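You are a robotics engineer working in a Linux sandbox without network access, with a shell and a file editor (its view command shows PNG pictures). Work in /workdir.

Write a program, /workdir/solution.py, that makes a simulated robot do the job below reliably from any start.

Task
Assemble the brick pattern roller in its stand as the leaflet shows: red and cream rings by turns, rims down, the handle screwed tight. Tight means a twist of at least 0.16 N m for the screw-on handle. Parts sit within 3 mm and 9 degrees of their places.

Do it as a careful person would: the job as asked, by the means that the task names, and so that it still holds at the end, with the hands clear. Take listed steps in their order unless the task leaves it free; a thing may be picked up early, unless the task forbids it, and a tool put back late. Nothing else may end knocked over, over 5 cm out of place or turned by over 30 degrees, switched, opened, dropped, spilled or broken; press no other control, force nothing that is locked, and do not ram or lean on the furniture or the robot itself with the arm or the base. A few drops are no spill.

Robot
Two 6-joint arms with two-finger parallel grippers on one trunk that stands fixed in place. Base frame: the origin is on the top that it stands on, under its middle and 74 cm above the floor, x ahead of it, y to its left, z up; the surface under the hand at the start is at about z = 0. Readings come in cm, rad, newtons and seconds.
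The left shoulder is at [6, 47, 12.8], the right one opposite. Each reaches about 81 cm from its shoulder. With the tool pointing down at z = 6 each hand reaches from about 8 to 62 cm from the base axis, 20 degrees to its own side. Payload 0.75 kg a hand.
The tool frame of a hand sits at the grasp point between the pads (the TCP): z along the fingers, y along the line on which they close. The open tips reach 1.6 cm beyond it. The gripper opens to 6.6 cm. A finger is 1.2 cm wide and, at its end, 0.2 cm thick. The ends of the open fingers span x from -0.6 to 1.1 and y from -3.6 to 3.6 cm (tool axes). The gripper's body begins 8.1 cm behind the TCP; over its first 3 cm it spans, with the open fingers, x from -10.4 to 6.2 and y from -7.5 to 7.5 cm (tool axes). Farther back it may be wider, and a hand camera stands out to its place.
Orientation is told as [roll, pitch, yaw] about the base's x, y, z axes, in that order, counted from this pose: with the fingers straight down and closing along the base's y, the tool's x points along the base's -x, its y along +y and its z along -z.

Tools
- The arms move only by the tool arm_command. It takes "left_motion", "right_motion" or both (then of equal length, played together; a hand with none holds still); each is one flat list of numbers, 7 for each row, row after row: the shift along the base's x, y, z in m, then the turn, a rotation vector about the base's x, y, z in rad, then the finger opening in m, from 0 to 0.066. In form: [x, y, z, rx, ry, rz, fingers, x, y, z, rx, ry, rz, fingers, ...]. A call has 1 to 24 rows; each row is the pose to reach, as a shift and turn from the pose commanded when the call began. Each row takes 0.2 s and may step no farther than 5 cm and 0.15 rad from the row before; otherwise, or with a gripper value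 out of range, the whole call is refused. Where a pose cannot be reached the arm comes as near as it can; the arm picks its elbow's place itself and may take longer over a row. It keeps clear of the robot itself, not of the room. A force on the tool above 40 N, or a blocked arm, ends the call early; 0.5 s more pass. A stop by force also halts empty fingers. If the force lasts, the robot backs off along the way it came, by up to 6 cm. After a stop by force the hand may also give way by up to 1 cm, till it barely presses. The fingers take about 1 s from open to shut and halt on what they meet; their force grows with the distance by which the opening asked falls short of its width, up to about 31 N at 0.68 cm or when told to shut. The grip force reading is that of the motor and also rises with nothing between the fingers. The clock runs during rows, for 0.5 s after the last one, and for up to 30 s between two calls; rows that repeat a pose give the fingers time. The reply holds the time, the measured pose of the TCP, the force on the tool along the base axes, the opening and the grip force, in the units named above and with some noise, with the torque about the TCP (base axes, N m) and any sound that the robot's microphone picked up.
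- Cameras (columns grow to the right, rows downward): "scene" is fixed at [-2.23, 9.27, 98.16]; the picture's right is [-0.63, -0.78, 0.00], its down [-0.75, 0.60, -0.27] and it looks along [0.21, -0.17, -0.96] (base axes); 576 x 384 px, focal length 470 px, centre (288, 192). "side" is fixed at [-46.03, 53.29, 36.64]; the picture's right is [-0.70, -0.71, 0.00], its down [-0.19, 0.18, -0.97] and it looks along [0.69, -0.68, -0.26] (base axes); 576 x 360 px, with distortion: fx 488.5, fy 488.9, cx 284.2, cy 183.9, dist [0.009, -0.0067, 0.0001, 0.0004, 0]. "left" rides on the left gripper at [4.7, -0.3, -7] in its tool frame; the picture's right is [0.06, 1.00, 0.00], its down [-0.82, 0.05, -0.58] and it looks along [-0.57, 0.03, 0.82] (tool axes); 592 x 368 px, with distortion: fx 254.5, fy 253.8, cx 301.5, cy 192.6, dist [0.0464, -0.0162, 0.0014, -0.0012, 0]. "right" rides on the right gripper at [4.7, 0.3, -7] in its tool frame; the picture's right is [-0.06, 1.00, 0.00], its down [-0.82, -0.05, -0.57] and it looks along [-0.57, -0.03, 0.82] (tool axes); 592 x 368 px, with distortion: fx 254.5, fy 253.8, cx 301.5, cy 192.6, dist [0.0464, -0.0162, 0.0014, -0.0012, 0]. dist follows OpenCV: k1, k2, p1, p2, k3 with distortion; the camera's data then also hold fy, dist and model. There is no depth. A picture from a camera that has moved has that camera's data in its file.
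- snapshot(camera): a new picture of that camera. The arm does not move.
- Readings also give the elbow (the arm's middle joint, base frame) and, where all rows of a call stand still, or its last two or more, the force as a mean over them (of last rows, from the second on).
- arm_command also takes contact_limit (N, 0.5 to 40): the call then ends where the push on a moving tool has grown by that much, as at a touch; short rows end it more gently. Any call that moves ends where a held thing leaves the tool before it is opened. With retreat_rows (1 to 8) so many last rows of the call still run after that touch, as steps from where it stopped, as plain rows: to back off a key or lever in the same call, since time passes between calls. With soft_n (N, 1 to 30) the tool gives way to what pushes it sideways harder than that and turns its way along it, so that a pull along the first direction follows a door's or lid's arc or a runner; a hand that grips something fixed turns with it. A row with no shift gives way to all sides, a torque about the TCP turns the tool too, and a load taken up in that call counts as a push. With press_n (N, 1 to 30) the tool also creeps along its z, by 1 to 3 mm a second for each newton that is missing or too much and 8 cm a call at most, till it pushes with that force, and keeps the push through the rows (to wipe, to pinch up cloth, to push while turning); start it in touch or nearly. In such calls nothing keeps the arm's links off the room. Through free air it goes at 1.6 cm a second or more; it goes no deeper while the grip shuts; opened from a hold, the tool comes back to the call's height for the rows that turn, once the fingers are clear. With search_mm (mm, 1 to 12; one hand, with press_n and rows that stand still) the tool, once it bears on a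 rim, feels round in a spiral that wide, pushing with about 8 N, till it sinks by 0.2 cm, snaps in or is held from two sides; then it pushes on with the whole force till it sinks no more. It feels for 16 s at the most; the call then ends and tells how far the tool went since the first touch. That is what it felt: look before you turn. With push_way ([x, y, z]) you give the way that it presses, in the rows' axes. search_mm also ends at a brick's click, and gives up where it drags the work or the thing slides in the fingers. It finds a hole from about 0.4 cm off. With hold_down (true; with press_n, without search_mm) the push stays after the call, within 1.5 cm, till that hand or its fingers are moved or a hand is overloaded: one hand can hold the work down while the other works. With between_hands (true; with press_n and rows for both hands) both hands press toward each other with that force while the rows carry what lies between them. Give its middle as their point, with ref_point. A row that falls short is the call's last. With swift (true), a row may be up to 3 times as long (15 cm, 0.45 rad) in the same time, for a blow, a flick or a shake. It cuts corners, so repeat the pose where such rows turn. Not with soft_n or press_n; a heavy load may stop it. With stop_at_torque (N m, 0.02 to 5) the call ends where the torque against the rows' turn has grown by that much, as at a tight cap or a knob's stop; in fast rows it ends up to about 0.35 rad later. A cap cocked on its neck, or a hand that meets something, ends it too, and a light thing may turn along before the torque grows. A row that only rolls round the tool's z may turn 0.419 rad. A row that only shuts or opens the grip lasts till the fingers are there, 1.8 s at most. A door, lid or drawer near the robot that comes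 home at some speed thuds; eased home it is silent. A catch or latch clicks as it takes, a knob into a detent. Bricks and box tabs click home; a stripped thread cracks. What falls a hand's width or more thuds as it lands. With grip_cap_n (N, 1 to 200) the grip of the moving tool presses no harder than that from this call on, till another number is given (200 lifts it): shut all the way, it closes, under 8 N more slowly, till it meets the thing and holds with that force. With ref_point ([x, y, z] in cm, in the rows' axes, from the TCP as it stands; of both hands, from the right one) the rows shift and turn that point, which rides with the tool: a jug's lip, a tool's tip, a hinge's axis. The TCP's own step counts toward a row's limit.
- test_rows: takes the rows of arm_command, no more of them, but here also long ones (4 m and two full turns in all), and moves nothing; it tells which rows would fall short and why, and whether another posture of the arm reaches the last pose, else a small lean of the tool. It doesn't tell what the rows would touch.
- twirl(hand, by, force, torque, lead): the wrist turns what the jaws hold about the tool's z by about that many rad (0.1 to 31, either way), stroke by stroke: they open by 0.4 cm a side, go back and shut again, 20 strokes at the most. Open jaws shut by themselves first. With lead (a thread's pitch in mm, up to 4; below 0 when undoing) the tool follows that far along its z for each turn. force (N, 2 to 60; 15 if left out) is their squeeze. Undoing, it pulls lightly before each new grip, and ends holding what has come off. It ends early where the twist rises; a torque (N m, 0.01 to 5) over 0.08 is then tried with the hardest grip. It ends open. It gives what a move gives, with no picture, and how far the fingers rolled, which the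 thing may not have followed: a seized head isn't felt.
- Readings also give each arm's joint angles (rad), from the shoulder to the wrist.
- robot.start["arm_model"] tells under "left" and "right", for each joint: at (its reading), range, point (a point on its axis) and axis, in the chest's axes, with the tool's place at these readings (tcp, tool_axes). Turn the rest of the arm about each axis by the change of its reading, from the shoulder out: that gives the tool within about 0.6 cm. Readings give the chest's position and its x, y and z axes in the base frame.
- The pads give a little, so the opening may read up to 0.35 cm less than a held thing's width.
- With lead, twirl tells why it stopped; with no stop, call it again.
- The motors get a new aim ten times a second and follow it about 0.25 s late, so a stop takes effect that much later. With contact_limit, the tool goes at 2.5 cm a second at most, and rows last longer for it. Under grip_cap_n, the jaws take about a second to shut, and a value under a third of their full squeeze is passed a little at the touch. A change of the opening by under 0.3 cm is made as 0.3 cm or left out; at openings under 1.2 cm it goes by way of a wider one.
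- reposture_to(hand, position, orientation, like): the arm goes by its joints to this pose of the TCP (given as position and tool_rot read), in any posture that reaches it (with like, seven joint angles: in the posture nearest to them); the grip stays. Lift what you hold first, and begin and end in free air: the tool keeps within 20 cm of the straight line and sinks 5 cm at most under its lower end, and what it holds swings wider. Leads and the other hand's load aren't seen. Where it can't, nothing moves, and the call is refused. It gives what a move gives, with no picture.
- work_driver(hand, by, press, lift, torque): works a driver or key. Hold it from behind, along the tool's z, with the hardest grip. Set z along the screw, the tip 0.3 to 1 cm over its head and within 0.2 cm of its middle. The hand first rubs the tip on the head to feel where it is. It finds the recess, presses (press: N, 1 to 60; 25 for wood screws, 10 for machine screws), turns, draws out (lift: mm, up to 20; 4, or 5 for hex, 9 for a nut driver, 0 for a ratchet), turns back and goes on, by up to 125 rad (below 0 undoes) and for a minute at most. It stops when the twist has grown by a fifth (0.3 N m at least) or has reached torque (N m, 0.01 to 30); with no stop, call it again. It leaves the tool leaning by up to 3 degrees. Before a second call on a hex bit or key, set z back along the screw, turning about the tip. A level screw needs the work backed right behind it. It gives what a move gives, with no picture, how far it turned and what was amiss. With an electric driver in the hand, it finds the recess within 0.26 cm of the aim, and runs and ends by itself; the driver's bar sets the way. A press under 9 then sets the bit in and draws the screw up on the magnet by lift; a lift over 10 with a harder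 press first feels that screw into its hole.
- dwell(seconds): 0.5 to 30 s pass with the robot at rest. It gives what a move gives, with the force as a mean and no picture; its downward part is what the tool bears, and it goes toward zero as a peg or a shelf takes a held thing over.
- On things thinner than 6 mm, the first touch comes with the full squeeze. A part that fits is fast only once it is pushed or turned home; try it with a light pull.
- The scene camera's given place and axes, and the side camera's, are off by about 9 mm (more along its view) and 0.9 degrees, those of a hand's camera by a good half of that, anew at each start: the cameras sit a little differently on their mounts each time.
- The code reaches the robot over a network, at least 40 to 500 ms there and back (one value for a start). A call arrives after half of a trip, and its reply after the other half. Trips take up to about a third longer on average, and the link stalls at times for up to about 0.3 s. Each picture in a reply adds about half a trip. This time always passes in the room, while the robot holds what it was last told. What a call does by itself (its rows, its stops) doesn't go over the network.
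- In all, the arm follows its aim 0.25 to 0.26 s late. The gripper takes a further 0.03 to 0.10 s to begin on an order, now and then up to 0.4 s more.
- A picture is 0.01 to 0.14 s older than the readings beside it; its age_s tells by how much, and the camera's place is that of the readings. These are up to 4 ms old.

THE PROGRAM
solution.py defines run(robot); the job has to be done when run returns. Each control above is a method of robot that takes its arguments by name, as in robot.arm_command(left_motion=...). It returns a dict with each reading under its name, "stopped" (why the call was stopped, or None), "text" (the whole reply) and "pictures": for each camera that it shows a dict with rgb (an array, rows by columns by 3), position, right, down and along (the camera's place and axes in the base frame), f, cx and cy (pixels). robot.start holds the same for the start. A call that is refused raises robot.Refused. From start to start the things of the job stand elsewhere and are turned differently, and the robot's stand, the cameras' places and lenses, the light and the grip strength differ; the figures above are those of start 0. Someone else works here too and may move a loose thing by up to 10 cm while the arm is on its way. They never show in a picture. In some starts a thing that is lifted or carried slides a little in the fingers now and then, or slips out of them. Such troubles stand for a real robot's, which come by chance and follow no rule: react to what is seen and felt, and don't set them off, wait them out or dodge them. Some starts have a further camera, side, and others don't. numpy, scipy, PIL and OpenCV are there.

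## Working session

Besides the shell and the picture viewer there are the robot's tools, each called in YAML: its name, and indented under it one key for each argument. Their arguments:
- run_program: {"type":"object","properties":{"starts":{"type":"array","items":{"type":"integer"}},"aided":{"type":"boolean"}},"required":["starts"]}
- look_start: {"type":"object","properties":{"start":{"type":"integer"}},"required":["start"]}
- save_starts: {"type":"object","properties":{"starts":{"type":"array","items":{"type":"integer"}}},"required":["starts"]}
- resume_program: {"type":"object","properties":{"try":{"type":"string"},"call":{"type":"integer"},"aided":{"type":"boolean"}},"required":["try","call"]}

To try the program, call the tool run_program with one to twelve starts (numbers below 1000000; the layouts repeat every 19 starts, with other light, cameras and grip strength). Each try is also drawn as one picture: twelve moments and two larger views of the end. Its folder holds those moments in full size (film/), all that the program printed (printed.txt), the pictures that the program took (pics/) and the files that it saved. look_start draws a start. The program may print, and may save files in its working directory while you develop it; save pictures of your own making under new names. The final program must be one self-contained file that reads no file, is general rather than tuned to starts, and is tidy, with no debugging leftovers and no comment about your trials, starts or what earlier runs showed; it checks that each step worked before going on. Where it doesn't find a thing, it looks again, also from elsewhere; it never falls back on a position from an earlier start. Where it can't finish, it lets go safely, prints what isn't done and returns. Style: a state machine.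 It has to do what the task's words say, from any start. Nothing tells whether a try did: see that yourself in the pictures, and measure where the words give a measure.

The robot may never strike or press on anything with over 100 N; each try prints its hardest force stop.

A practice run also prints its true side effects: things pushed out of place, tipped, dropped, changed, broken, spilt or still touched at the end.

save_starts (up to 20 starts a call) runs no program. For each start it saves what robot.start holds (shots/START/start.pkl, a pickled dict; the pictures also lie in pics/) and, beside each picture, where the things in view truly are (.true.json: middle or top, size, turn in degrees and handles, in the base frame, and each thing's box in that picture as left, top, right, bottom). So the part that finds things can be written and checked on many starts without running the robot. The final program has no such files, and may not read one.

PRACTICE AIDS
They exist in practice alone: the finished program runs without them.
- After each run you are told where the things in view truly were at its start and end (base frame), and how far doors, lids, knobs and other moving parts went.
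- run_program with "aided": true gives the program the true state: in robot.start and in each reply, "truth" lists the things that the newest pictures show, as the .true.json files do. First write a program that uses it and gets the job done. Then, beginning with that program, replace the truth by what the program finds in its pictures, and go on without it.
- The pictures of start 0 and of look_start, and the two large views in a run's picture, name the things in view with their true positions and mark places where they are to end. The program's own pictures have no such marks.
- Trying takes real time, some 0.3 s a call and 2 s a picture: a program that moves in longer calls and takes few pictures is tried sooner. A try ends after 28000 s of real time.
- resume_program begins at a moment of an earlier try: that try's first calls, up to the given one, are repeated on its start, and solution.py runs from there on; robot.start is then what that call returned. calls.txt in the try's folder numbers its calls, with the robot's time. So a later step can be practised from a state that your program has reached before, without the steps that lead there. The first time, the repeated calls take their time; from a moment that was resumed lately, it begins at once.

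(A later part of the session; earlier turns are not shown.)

```bash
cd /workdir && wc -l src/*.py
```

```text
  223 src/arm.py
  124 src/geom.py
    1 src/head.py
  517 src/job.py
   50 src/kinds.py
   56 src/kinematics.py
  110 src/planner.py
  118 src/shapes.py
  244 src/survey.py
  206 src/vision.py
  165 src/world.py
 1814 total
```

```bash
cd /workdir && cat src/job.py
```

```text
from planner import *

STEPS = [AXLE, DISC] + 3 * [RED_RING, CREAM_RING] + [DISC, HANDLE]
PATIENCE = 10         # setbacks allowed for one part
DEAR = 12             # a plan that costs more is too cramped: the part is first laid down elsewhere
LOOSE = np.array((0.4, 0.4, 0.4, 0.02, 0.02, 0.03))
SEATED = 0.35         # a part that is seen higher above its seat than this is not on it (cm)
THREAD = 0.55         # how high above its seat the handle rests on the stud (cm)
FIRST_TURN = 0.8      # how far it is turned before the hand first lets go (rad)
TIGHT = 0.28          # twist to reach (N m): the 0.16 asked for, and a margin for the wrist's friction
MOST_TURNS = 9        # the thread has about six
PUSH = 0.35           # how far below the handle the hand aims while it turns it (cm)

# Where a hand looks on its tour: the share of the way from its board to the stand, cm farther ahead,
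# and the hand's lean sideways, lean forward, roll and distance.
TOUR = [(0.2, 0, (0, 0, 0, 30)), (0.2, 0, (0.35, -0.2, 0.9, 27)), (-0.4, 16, (0, 0, 0, 30)), (0.0, 14, (0, -0.1, 0, 30)),
        (0.7, 14, (0, 0, 0, 30)), (0.5, 0, (-0.35, 0.1, -0.9, 29)), (0.9, 0, (0, 0.4, 0, 30)), (0.9, 0, (0.3, 0, -0.7, 27)),
        (0.6, 0, (-0.3, -0.2, 0.6, 27))]


def fuse(sights):
    """The best step from several measured ones with their information, and its doubt sideways (cm)."""
    scatter = np.linalg.inv(sum(information for _, information in sights) + 0.01 * np.eye(6))
    return scatter @ sum(information @ step for step, information in sights), np.sqrt(np.trace(scatter[:2, :2]))


class Job:
    """The state machine. Each state is a method that returns the name of the next state."""

    def __init__(self, robot):
        self.link = Link(robot)
        self.arms = [Arm(self.link, "left"), Arm(self.link, "right")]
        self.world = World(self.arms)
        self.survey, self.planner = Survey(self.world), Planner(self.world)
        self.done, self.released, self.threaded, self.tight, self.setbacks = 0, False, False, False, []
        self.arm, self.plan, self.shifting, self.part, self.turn = self.arms[0], None, False, None, 0.0
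        self.roller = self.watched_from = self.scene_pose = self.stroke_end = self.stroke = None

    def run(self, state="get_bearings"):
        while state:
            checkpoint(self, state)  # DEV
            state = getattr(self, state)()

    def trouble(self, what, state):
        """Note a setback, and name the state that deals with it."""
        arm = self.arm
        if arm.load and arm.width < EMPTY:
            what = "the %s slipped out of the fingers" % arm.load.kind.name
            state = "check" if norm((arm.tool @ arm.hold - self.seat()[0])[:2, 3]) < 2 else "look_round"
            self.let_go()
        self.setbacks.append(what)
        arm.shunned.append(arm.posture)
        log('TROUBLE', what, '->', state)  # DEV
        return state if len(self.setbacks) <= PATIENCE else "give_up"

    # Looking round

    def park(self, arm):
        return np.abs(arm.posture - PARKED).max() < 0.15 or self.world.travel(arm, PARKED)

    def view(self, arm, target, wish, **options):
        """A list of the view (arm, joint readings, picture) of a point, if the arm gets there. After setbacks it
        looks from a little elsewhere each time."""
        wish = wish + CHANCE.normal(size=4) * (0.15, 0.15, 0.4, 1.5) * (len(self.setbacks) > 1)
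        posture = self.world.viewpoint(arm, target, wish, floor=LOOKING_FLOOR)
        arm.opening = OPEN
        if posture is None or not self.world.travel(arm, posture, LOOKING_FLOOR):
            return []
        return [(arm, arm.reading, arm.picture(**options))]

    def tour(self, arm, **options):
        board = min(self.world.all(BOARD), key=lambda t: norm(t.pose[:3, 3] - arm.chain.shoulder))
        ends = np.array([board.pose[:3, 3], self.world.one(STAND).pose[:3, 3]])
        views = sum((self.view(arm, (1 - share, share) @ ends + (ahead, 0, 0), wish, **options) for share, ahead, wish in TOUR), [])
        self.park(arm)
        return views

    def overview(self, finder):
        """Have the finder look at the scene camera's picture, and if that fails, also at pictures from the free
        hands. Gives the scene's picture if it succeeds."""
        for arm in (self.arm, self.world.mate(self.arm)):
            self.park(arm)
        scene = self.link.picture("scene")
        if self.scene_pose is not None:
            scene.pose = self.scene_pose
        if finder([scene]):
            return scene
        pictures = [scene]
        for arm in (arm for arm in self.arms if arm.load is None):
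            for share in (0.4, 0.1):
                target = np.array([22, share * arm.chain.shoulder[1], 0])
                pictures += [picture for _, _, picture in self.view(arm, target, (0, 0, 0, 40))]
            self.park(arm)
        return scene if finder(pictures) else None

    def get_bearings(self):
        """Find the furniture and calibrate the arms and the cameras on it."""
        for arm in self.arms if not self.setbacks else ():
            arm.slide(raised(arm.tool, 4))
            arm.swing(PARKED)
            arm.find_waist_limit()
        scene = self.overview(self.survey.furniture)
        if scene is None:
            return self.trouble("the boards or the stand are not to be seen", "get_bearings")
        views = [view for arm in self.arms for view in self.tour(arm, hide_fingers=False)]
        dump('survey', dict(start=self.link.robot.start))  # DEV
        if not Calibration(self.world).run(views):
            return self.trouble("the hands' cameras showed too little", "get_bearings")
        align(scene, self.world.all(BOARD, STAND), (1, 1, 1, 0.015, 0.015, 0.015))
        self.scene_pose = scene.pose
        return self.take_stock([picture for _, _, picture in views], scene)

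    def look_round(self):
        """Find everything anew."""
        before, work = self.world.one(STAND).pose, self.work()[1:]
        scene = self.overview(self.survey.furniture)
        for thing in work:
            thing.pose = self.world.one(STAND).pose @ inv(before) @ thing.pose
        self.world.things += [thing for thing in work if thing not in self.world.things]
        if scene is None:
            return self.trouble("the boards or the stand are not to be seen", "look_round")
        pictures = [picture for arm in self.arms for _, _, picture in self.tour(arm)]
        for thing in self.world.all(BOARD, STAND):
            pose = best_fit(nearest(pictures, thing) + [scene], thing.shape, thing.pose, np.array(FLAT), tries=4)[0]
            if thing.kind is STAND:
                self.move_work(pose)
            thing.pose = pose
        return self.take_stock(pictures, scene)

    def take_stock(self, pictures, scene):
        """Find the loose parts. For those that the tour didn't show, look where the scene camera suggests."""
        self.survey.leaflet(pictures + [scene])
        self.survey.holder(pictures)
        missing = self.survey.parts(pictures, STEPS[self.done + self.threaded:])
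        for kind in dict.fromkeys(missing):
            for pose in self.survey.guesses([scene], kind, 2):
                arm = min(self.arms, key=lambda arm: norm(pose[:3, 3] - arm.chain.shoulder))
                self.park(self.world.mate(arm))
                for roll in (-0.5, 0.5):
                    pictures += [picture for _, _, picture in self.view(arm, pose[:3, 3], (0, 0, roll, 26))]
        missing = self.survey.parts(pictures, missing)
        compare(self)  # DEV
        return "check" if self.released and STEPS[self.done] in missing else "choose"

    def find_stand(self):
        """Find the stand anew, with the part still in the hand."""
        def finder(pictures):
            stands = self.survey.plates(pictures, STAND, 1, self.world.all(BOARD))
            for stand in stands:
                self.move_work(stand.pose)
            return bool(stands)

        return "carry" if self.overview(finder) else self.trouble("the stand is not to be seen", "find_stand")

    # The work

    def work(self):
        """The stand and what is mounted on it."""
        return [self.world.one(STAND)] + [self.roller] * bool(self.done) + [self.part] * self.threaded

    def move_work(self, pose):
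        """Take note of a new pose of the stand."""
        shift = pose @ inv(self.world.one(STAND).pose)
        for thing in self.work():
            thing.pose = shift @ thing.pose

    def seat(self):
        """The pose in which the next part is to sit, and how high above it the part is clear of the work."""
        if not self.done:
            return self.world.one(STAND).pose @ frame(SOCKET_FLOOR * UP), SOCKET_TOP - SOCKET_FLOOR
        height = COLLAR_TOP + sum(kind.height for kind in STEPS[1:self.done])
        return self.roller.pose @ frame(height * UP), AXLE.height - height

    def routes(self):
        """The poses [station, route] that the next part may go through: above the work, then seated, and for
        the handle a first turn."""
        (seat, clear), handle = self.seat(), STEPS[self.done] is HANDLE
        turns = np.arange(24) * np.pi / 12 if handle else np.arange(4) * QUARTER
        stations = [(clear + 3, 0), (0, 0)] + [(0, -FIRST_TURN)] * handle
        return np.array([seat @ upright(0, 0, height, turns + turn) for height, turn in stations])

    # Taking a part

    def choose(self):
        """Choose the next part, the hand for it and the hold."""
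        if self.threaded:
            return "take_handle"
        kind = STEPS[self.done]
        parts = self.world.all(kind)
        plans = [self.planner.transfer(part, HOLDS[kind], self.routes()) for part in parts]
        self.released, self.shifting = False, not any(plan.cost < (np.inf if self.setbacks else DEAR) for plan in plans)
        if self.shifting:
            plans = [self.planner.transfer(part, SHIFTING_HOLDS[kind]) for part in parts]
        if not any(np.isfinite(plan.cost) for plan in plans):
            return self.trouble("no %s is within sight and reach" % kind.name, "look_round")
        self.plan = min(plans, key=lambda plan: plan.cost)
        return "pick"

    def reach(self, plan):
        """Bring the open fingers round a part, looking at it twice on the way, and shut them. None if that
        worked, else the state to go on in."""
        arm, part = plan.arm, plan.part
        log('plan', part.kind.name, '%.1f' % plan.cost, arm.side, 'lean', round(np.degrees(np.arccos(-plan.hold[2, 2]))), part.pose[:3, 3], plan.posture)  # DEV
        self.arm, self.part, arm.grasp, arm.opening = arm, part, plan.grasp, plan.grasp.opening
        if not (self.park(self.world.mate(arm)) and self.world.travel(arm, plan.posture)):
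            return self.trouble("the way to the %s is blocked" % part.kind.name, "look_round")
        for back in (2.5, 0):
            before, picture = part.pose, arm.picture()
            merit = self.survey.confirm(picture, part)
            log('look', part.kind.name, '%.2f %.2f' % (merit, part.support), step_between(before, part.pose))  # DEV
            show('pick', picture, (part.shape, part.pose, self.world.screens(part))); compare(self, [part])  # DEV
            if merit < 0.9 or abs(step_between(before, part.pose)[5]) > 0.25:
                arm.back_off(2.5 - back)
                return self.trouble("the %s is not as it was seen" % part.kind.name, "look_round" if merit < 0.9 else "choose")
            goal = part.pose @ inv(plan.hold) @ frame(-back * UP)
            if not arm.settle(goal, 0.3, goal @ frame(-UP)):
                arm.back_off(APPROACH - back)
                return self.trouble("the fingers did not get round the " + part.kind.name, "choose")
        log('at grasp', step_between(part.pose @ inv(plan.hold), arm.tool))  # DEV
        arm.grip(0)
        log('gripped', arm.width)  # DEV
        if not plan.grasp.fits(arm.width, plan.hold):
            arm.grip(plan.grasp.opening)
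            arm.back_off(APPROACH)
            return self.trouble("the fingers missed the %s" % part.kind.name, "look_round")
        arm.hold = inv(arm.tool) @ part.pose
        return None

    def pick(self):
        failure = self.reach(self.plan)
        if failure:
            return failure
        arm, part, (seat, clear) = self.arm, self.part, self.seat()
        offset, arm.load = (inv(seat) @ part.pose)[:3, 3], part
        arm.slide(raised(arm.tool, max(LIFT, (clear + 1.5 - offset[2]) * (norm(offset[:2]) < 2))))
        if self.look_at_load() is None:
            return self.trouble("the %s is not to be seen in the fingers" % part.kind.name, "set_down")
        return self.trouble("the %s lay awkwardly" % part.kind.name, "set_down") if self.shifting else "carry"

    def look_at_load(self):
        """Take a picture and see in it how the part lies in the fingers. None if it doesn't show the part."""
        arm, part = self.arm, self.part
        picture = arm.picture()
        arm.square_up()
        pose, support, _ = seek([picture], part.shape, arm.tool @ arm.hold, np.repeat((0.2, 0.05), 3))
        log('in hand %.2f' % support, step_between(arm.hold, inv(arm.tool) @ pose), 'width', arm.width)  # DEV
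        if support < 0.5: show('hand', picture, (part.shape, pose))  # DEV
        if support < 0.3 or arm.width < EMPTY:
            return None
        part.pose, arm.hold = pose, inv(arm.tool) @ pose
        return picture

    def set_down(self):
        """Lay the held part on a free place, from which it can be taken to the work if there is one."""
        return "choose" if self.lay_aside() else self.trouble("the %s could not be laid down" % self.part.kind.name, "set_down")

    def lay_aside(self):
        arm, part, routes = self.arm, self.part, self.planner.spots(self.part)
        costs, postures = self.planner.route(arm, routes)
        costs += 0.05 * apart(routes[1], part.pose)
        options = []
        for route in CHANCE.permutation(np.flatnonzero(costs < costs.min() + 4))[:80]:
            part.pose = routes[1, route]
            options.append((costs[route] + min(self.planner.transfer(part, HOLDS[part.kind], self.routes()).cost, 100), route))
        log('spots', routes.shape[1], len(options), sorted(options)[:3], routes[1, min(options)[1]][:3, 2:].T if options else '')  # DEV
        if not (options and self.park(self.world.mate(arm)) and self.world.travel(arm, postures[min(options)[1], 0])):
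            return False
        self.look_at_load()
        part.pose = routes[1, min(options)[1]]
        arm.slide(part.pose @ inv(arm.hold), free=False)
        self.let_go()
        return True

    def let_go(self):
        self.arm.load = None
        self.arm.grip(self.arm.grasp.opening)
        self.arm.back_off(4)

    # Putting it on

    def carry(self):
        """Take the part to above the work, and the other hand to where it can watch."""
        arm, routes = self.arm, self.routes()
        costs, postures = self.planner.route(arm, routes)
        log('route', costs.min())  # DEV
        if costs.min() > DEAR:
            return self.trouble("the %s can't be put on as it is held" % self.part.kind.name, "set_down")
        self.turn = yaw_of(inv(self.seat()[0]) @ routes[1, costs.argmin()])
        if not self.world.travel(arm, postures[costs.argmin(), 0]):
            return self.trouble("the way to the stand is blocked", "find_stand")
        self.watch(postures[costs.argmin()])
        return "insert"

    def watch(self, postures, round_by=0.0):
        """Take the free hand to where it sees the work from the side, clear of some postures of the other."""
        watcher, (seat, clear) = self.world.mate(self.arm), self.seat()
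        wish = (0, 0.5, 0, 24) + CHANCE.normal(size=4) * (0.15, 0.15, 0.3, 1) * (len(self.setbacks) > 1)
        posture = self.world.viewpoint(watcher, raised(seat, clear - 1)[:3, 3], wish, round_by, floor=7, other=postures)
        watcher.opening, self.watched_from = OPEN, round_by
        if posture is not None and np.abs(posture - watcher.posture).max() > 0.1:
            self.world.travel(watcher, posture)

    def side_picture(self):
        picture = self.world.mate(self.arm).picture()
        for hull in Fingers(self.arm.width).hulls():
            picture.block(carry(self.arm.tool, hull), 3)
        return picture

    def find_work(self, picture):
        """Fit the roller, or the bare stand, in one picture: its pose, its support and its information."""
        stand, screen = self.world.one(STAND), (self.part.shape, self.part.pose)
        whole = stand.shape.joined(self.roller.shape, SOCKET_FLOOR) if self.done else stand.shape
        pose, support, information = seek([picture], whole, stand.pose, LOOSE, [screen])
        log('  work %.2f' % support, step_between(stand.pose, pose))  # DEV
        self.shown = [(whole, pose, [screen])]  # DEV
        if self.done:
            pose, _, information = fit([picture], self.roller.shape, pose @ inv(stand.pose) @ self.roller.pose,
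                                       (0.1, 0.1, 0.1, 0.015, 0.015, 0.03), [(stand.shape, pose), screen])
        return pose, support, information

    def sight(self, picture):
        """The step from where the held part should be beside the work to where a picture shows it, and its
        information."""
        work, part = self.work()[-1], self.part
        pose, support, information = self.find_work(picture)
        expected = pose @ inv(work.pose) @ part.pose
        held, borne, own = seek([picture], part.shape, expected, LOOSE, [(work.shape, pose)])
        lever, ray = adjoint(inv(expected) @ pose), np.r_[(inv(expected) @ picture.pose)[:3, 3], 0, 0, 0]
        scatter = (np.linalg.inv(own) + lever @ np.linalg.inv(information) @ lever.T + np.outer(ray, ray) * 0.02 ** 2
                   + np.diag(np.repeat((0.03, 0.006), 3) ** 2))
        log('  sight %.2f %.2f' % (support, borne), step_between(expected, held), np.sqrt(np.diag(scatter)))  # DEV
        show('sight', picture, *self.shown, (part.shape, held, [(work.shape, pose)]))  # DEV
        return step_between(expected, held), np.linalg.inv(scatter) * (support > 0.45 and borne > 0.35)

    def sight_work(self):
        """Place the work anew by how both hands' cameras show it beside the held part; where that leaves doubt,
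        the free hand also looks from another side. False if they don't show it."""
        arm, part, own = self.arm, self.part, self.look_at_load()
        if own is None:
            return False
        sights = [self.sight(own), self.sight(self.side_picture())]
        if fuse(sights)[1] > 0.13:
            self.watch([arm.posture, arm.chain.posture(self.tool_at(0), arm.posture)], 0.9 - self.watched_from)
            sights.append(self.sight(self.side_picture()))
        step, doubt = fuse(sights)
        if doubt > 1 or arm.width < EMPTY:
            return False
        self.move_work(frame(-part.pose[:3, :3] @ step[:3]) @ self.world.one(STAND).pose)
        arm.hold = arm.hold @ frame(rotation=rot(step[3:]))
        log('fused', step, '%.2f' % doubt, 'offset', self.offset()); compare(self, [part, self.work()[-1]])  # DEV
        return True

    def tool_at(self, height, turn=0.0):
        return self.seat()[0] @ upright(0, 0, height, self.turn + turn) @ inv(self.arm.hold)

    def offset(self):
        """Where the held part is from its seat, in the seat's axes."""
        return step_between(self.seat()[0] @ upright(0, 0, 0, self.turn), self.arm.tool @ self.arm.hold)

    def insert(self):
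        """Line the part up by sight, and lower it step by step while it follows."""
        arm, name, clear, push = self.arm, self.part.kind.name, self.seat()[1], 0.0
        for gap in (1.2, 0.8):
            if not self.sight_work():
                return self.trouble("the work is not to be seen below the " + name, "find_stand")
            if not arm.settle(self.tool_at(clear + gap), 0.1):
                return self.trouble("the %s met something above the work" % name, "carry")
        if self.part.kind is HANDLE:
            return "start_thread"
        for height in np.unique(np.r_[clear - np.array([0.3, 0.8, 1.4, 2.0]), np.arange(clear - 3, 0.5, -1.5), 0].clip(0))[::-1]:
            arm.slide(self.tool_at(height - push), free=False)
            reached = self.offset()[2]
            push = np.clip(push + 0.7 * (reached - height), -0.4, 0.4)
            log('  lower %.1f' % height, self.offset(), self.link.readings[arm.side + '_wrist_force'])  # DEV
            if arm.width < EMPTY or reached > max(height + 0.6, clear - 1.6):
                arm.slide(self.tool_at(clear + 3), free=False)
                return self.trouble("the %s did not go on" % name, "carry")
            if reached > height + 0.6:
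                break
        self.let_go()
        return "check"

    def find_released(self):
        """Look from the side for the part that was let go on the work. Gives its pose in the seat's frame, if any."""
        part, (seat, clear), picture = self.part, self.seat(), self.side_picture()
        work, part.pose = self.work()[bool(self.done)], seat @ upright(0, 0, 0, self.turn)
        pose, seen, _ = self.find_work(picture)
        picture.pose, screens, found = work.pose @ inv(pose) @ picture.pose, [(work.shape, work.pose)], []
        for height in np.arange(0, clear + 0.3, 0.2):
            pose, support, _ = fit([picture], part.shape, seat @ upright(0, 0, height, self.turn),
                                   (0.04, 0.04, 0.15, 0.025, 0.025, 0.1), screens, (4, 3, 2, 2))
            merit = 1.5 * support + 0.5 * part.kind.pattern.score([picture], pose[None], 0.35, screens)[0]
            found.append((merit - 0.05 * ((inv(seat) @ pose)[2, 3] > SEATED), pose))
        merit, part.pose = max(found, key=lambda item: item[0])
        _last[0] = picture  # DEV
        log('check', part.kind.name, '%.2f %.2f %.2f' % (seen, merit, found[0][0]), (inv(seat) @ part.pose)[:3, 3], 'tilt %.1f' % np.degrees(tilt_of(inv(seat) @ part.pose)))  # DEV
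        show('check', picture, (work.shape, work.pose, [(part.shape, part.pose)]), (part.shape, part.pose, screens)); compare(self, [part, work])  # DEV
        return inv(seat) @ part.pose if seen > 0.35 and merit > 0.8 else None

    def check(self):
        """See whether the part that was let go is in its place; in doubt, also from another side."""
        part, seat, self.released = self.part, self.seat()[0], True
        for round_by in (self.watched_from, 0.9 - self.watched_from):
            self.watch([self.arm.posture], round_by)
            offset = self.find_released()
            if offset is not None and offset[2, 3] < SEATED + THREAD * (part.kind is HANDLE and not self.tight):
                break
        if offset is None:
            return self.trouble("the %s is not to be seen on the work" % part.kind.name, "look_round")
        self.released = False
        self.world.things = [thing for thing in self.world.things if thing is not part] + [part]
        if part.kind is HANDLE:
            self.threaded = True
            return "take_handle" if not self.tight else "finish" if offset[2, 3] < SEATED else "give_up"
        if offset[2, 3] > SEATED:
            self.plan, self.shifting = self.planner.transfer(part, HOLDS[part.kind], self.routes()), False
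            return self.trouble("the %s is stuck on its way" % part.kind.name, "pick" if self.plan.arm else "check")
        part.pose = seat
        if self.done:
            self.roller.shape = self.roller.shape.joined(part.shape, (inv(self.roller.pose) @ seat)[2, 3])
            self.world.things.remove(part)
        else:
            self.roller = part
        self.done, self.setbacks = self.done + 1, []
        null_merit(self)  # DEV
        for arm in self.arms:
            arm.shunned.clear()
        return "choose"

    # Screwing the handle on

    def arc(self, end, start, stop, push):
        """Postures that turn the held handle between two angles, counted from a pose of it."""
        postures = [self.arm.posture]
        for turn in np.linspace(start, stop, int(abs(stop - start) / 0.095) + 2)[1:]:
            postures.append(self.arm.chain.posture(end @ upright(0, 0, -push, turn) @ inv(self.arm.hold), postures[-1]))
        return postures[1:]

    def start_thread(self):
        arm, (seat, clear) = self.arm, self.seat()
        for height in (clear + 0.2, THREAD - PUSH - 0.15):
            arm.slide(self.tool_at(height), free=False)
            log('  lower %.1f' % height, self.offset(), self.link.readings[arm.side + '_wrist_force'])  # DEV
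        if not arm.follow(self.arc(seat @ upright(0, 0, THREAD, self.turn), 0, -FIRST_TURN, PUSH + 0.15), free=False):
            arm.slide(raised(arm.tool, 3), free=False)
            return self.trouble("the handle did not turn on the stud", "carry")
        self.turn -= FIRST_TURN
        log('  turned', self.offset(), self.link.readings[arm.side + '_wrist_force']); self.side_picture(); compare(self, [self.part, self.roller])  # DEV
        self.let_go()
        return "check"

    def take_handle(self):
        """Take the handle anew, with the hand and the hold that turn it best."""
        handle = self.part
        plan, end, self.stroke = self.planner.strokes(handle)
        if not np.isfinite(plan.cost):
            return self.trouble("neither hand can turn the handle", "look_round")
        handle.pose = upright(*handle.pose[:3, 3], end + self.stroke - (end + self.stroke - yaw_of(handle.pose)) % QUARTER)
        first = plan.arm.chain.posture(handle.pose @ inv(plan.hold) @ frame(-APPROACH * UP), plan.posture)
        failure = self.reach(plan._replace(posture=first))
        if failure:
            return failure
        middle = handle.kind.height / 2 * UP
        self.arm.hold, self.stroke_end = plan.hold, upright(*(carry(handle.pose, [middle])[0] - middle), end)
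        return "screw"

    def angle(self):
        """How much of a stroke is left."""
        return self.stroke / 2 + wrap(yaw_of(inv(self.stroke_end) @ self.arm.tool @ self.arm.hold) - self.stroke / 2)

    def screw(self):
        """Turn the handle stroke by stroke, and in small steps once the twist rises, till it is tight."""
        arm, angle, turned, small_steps, idle = self.arm, self.angle(), 0.0, 0, [0.0]
        while turned < 2 * np.pi * MOST_TURNS and small_steps < 14 and not self.tight:
            if angle < 0.03:
                arm.grip(arm.grasp.opening)
                arm.follow(self.arc(self.stroke_end, angle, self.stroke - 0.1, 0))
                arm.settle(self.stroke_end @ upright(0, 0, 0, self.stroke) @ inv(arm.hold), 0.35)
                arm.grip(0)
                angle = self.stroke
                if not arm.grasp.fits(arm.width, arm.hold):
                    break
            goal = max(0, angle - (0.07 if small_steps else QUARTER))
            limit = {} if small_steps else {"stop_at_torque": 0.16}
            free = arm.follow(self.arc(self.stroke_end, angle, goal, PUSH), free=False, **limit)
            goal = goal if free else self.angle()
            turned, angle, twist = turned + angle - goal, goal, arm.twist / arm.hold[2, 2]
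            rise = twist - np.median(idle)
            small_steps, self.tight = (small_steps + 1) * (not free or rise > 0.1), rise > TIGHT
            idle += [twist] * (not small_steps)
            log('stroke %.2f turns %.2f' % (angle, turned / 2 / np.pi), free, 'twist %.3f rise %.3f' % (twist, rise), step_between(self.stroke_end @ upright(0, 0, 0, angle), arm.tool @ arm.hold), arm.width, self.link.readings[arm.side + '_wrist_force']); truths(self)  # DEV
        self.let_go()
        self.turn = yaw_of(inv(self.seat()[0]) @ self.stroke_end) + angle
        return "check" if self.tight else self.trouble("the handle did not come tight", "check")

    # Ending

    def finish(self):
        for arm in (self.arm, self.world.mate(self.arm)):
            self.park(arm)
        print("The roller is assembled, and its handle is tight.")

    def give_up(self):
        """Let go safely, and tell what is not done."""
        arm = self.arm
        if arm.load and not self.lay_aside() and self.world.travel(arm, self.plan.posture):
            arm.back_off(-APPROACH)
        if not arm.opening:
            self.let_go()
        for arm in (arm, self.world.mate(arm)):
            self.park(arm)
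        left = ["put on the " + kind.name for kind in STEPS[self.done + self.threaded:]] + ["screw the handle tight"]
        print("Stopped: %s. Not done: %s." % ((self.setbacks or ["the handle is not seated"])[-1], ", ".join(left)))


def run(robot):
    Job(robot).run()
```

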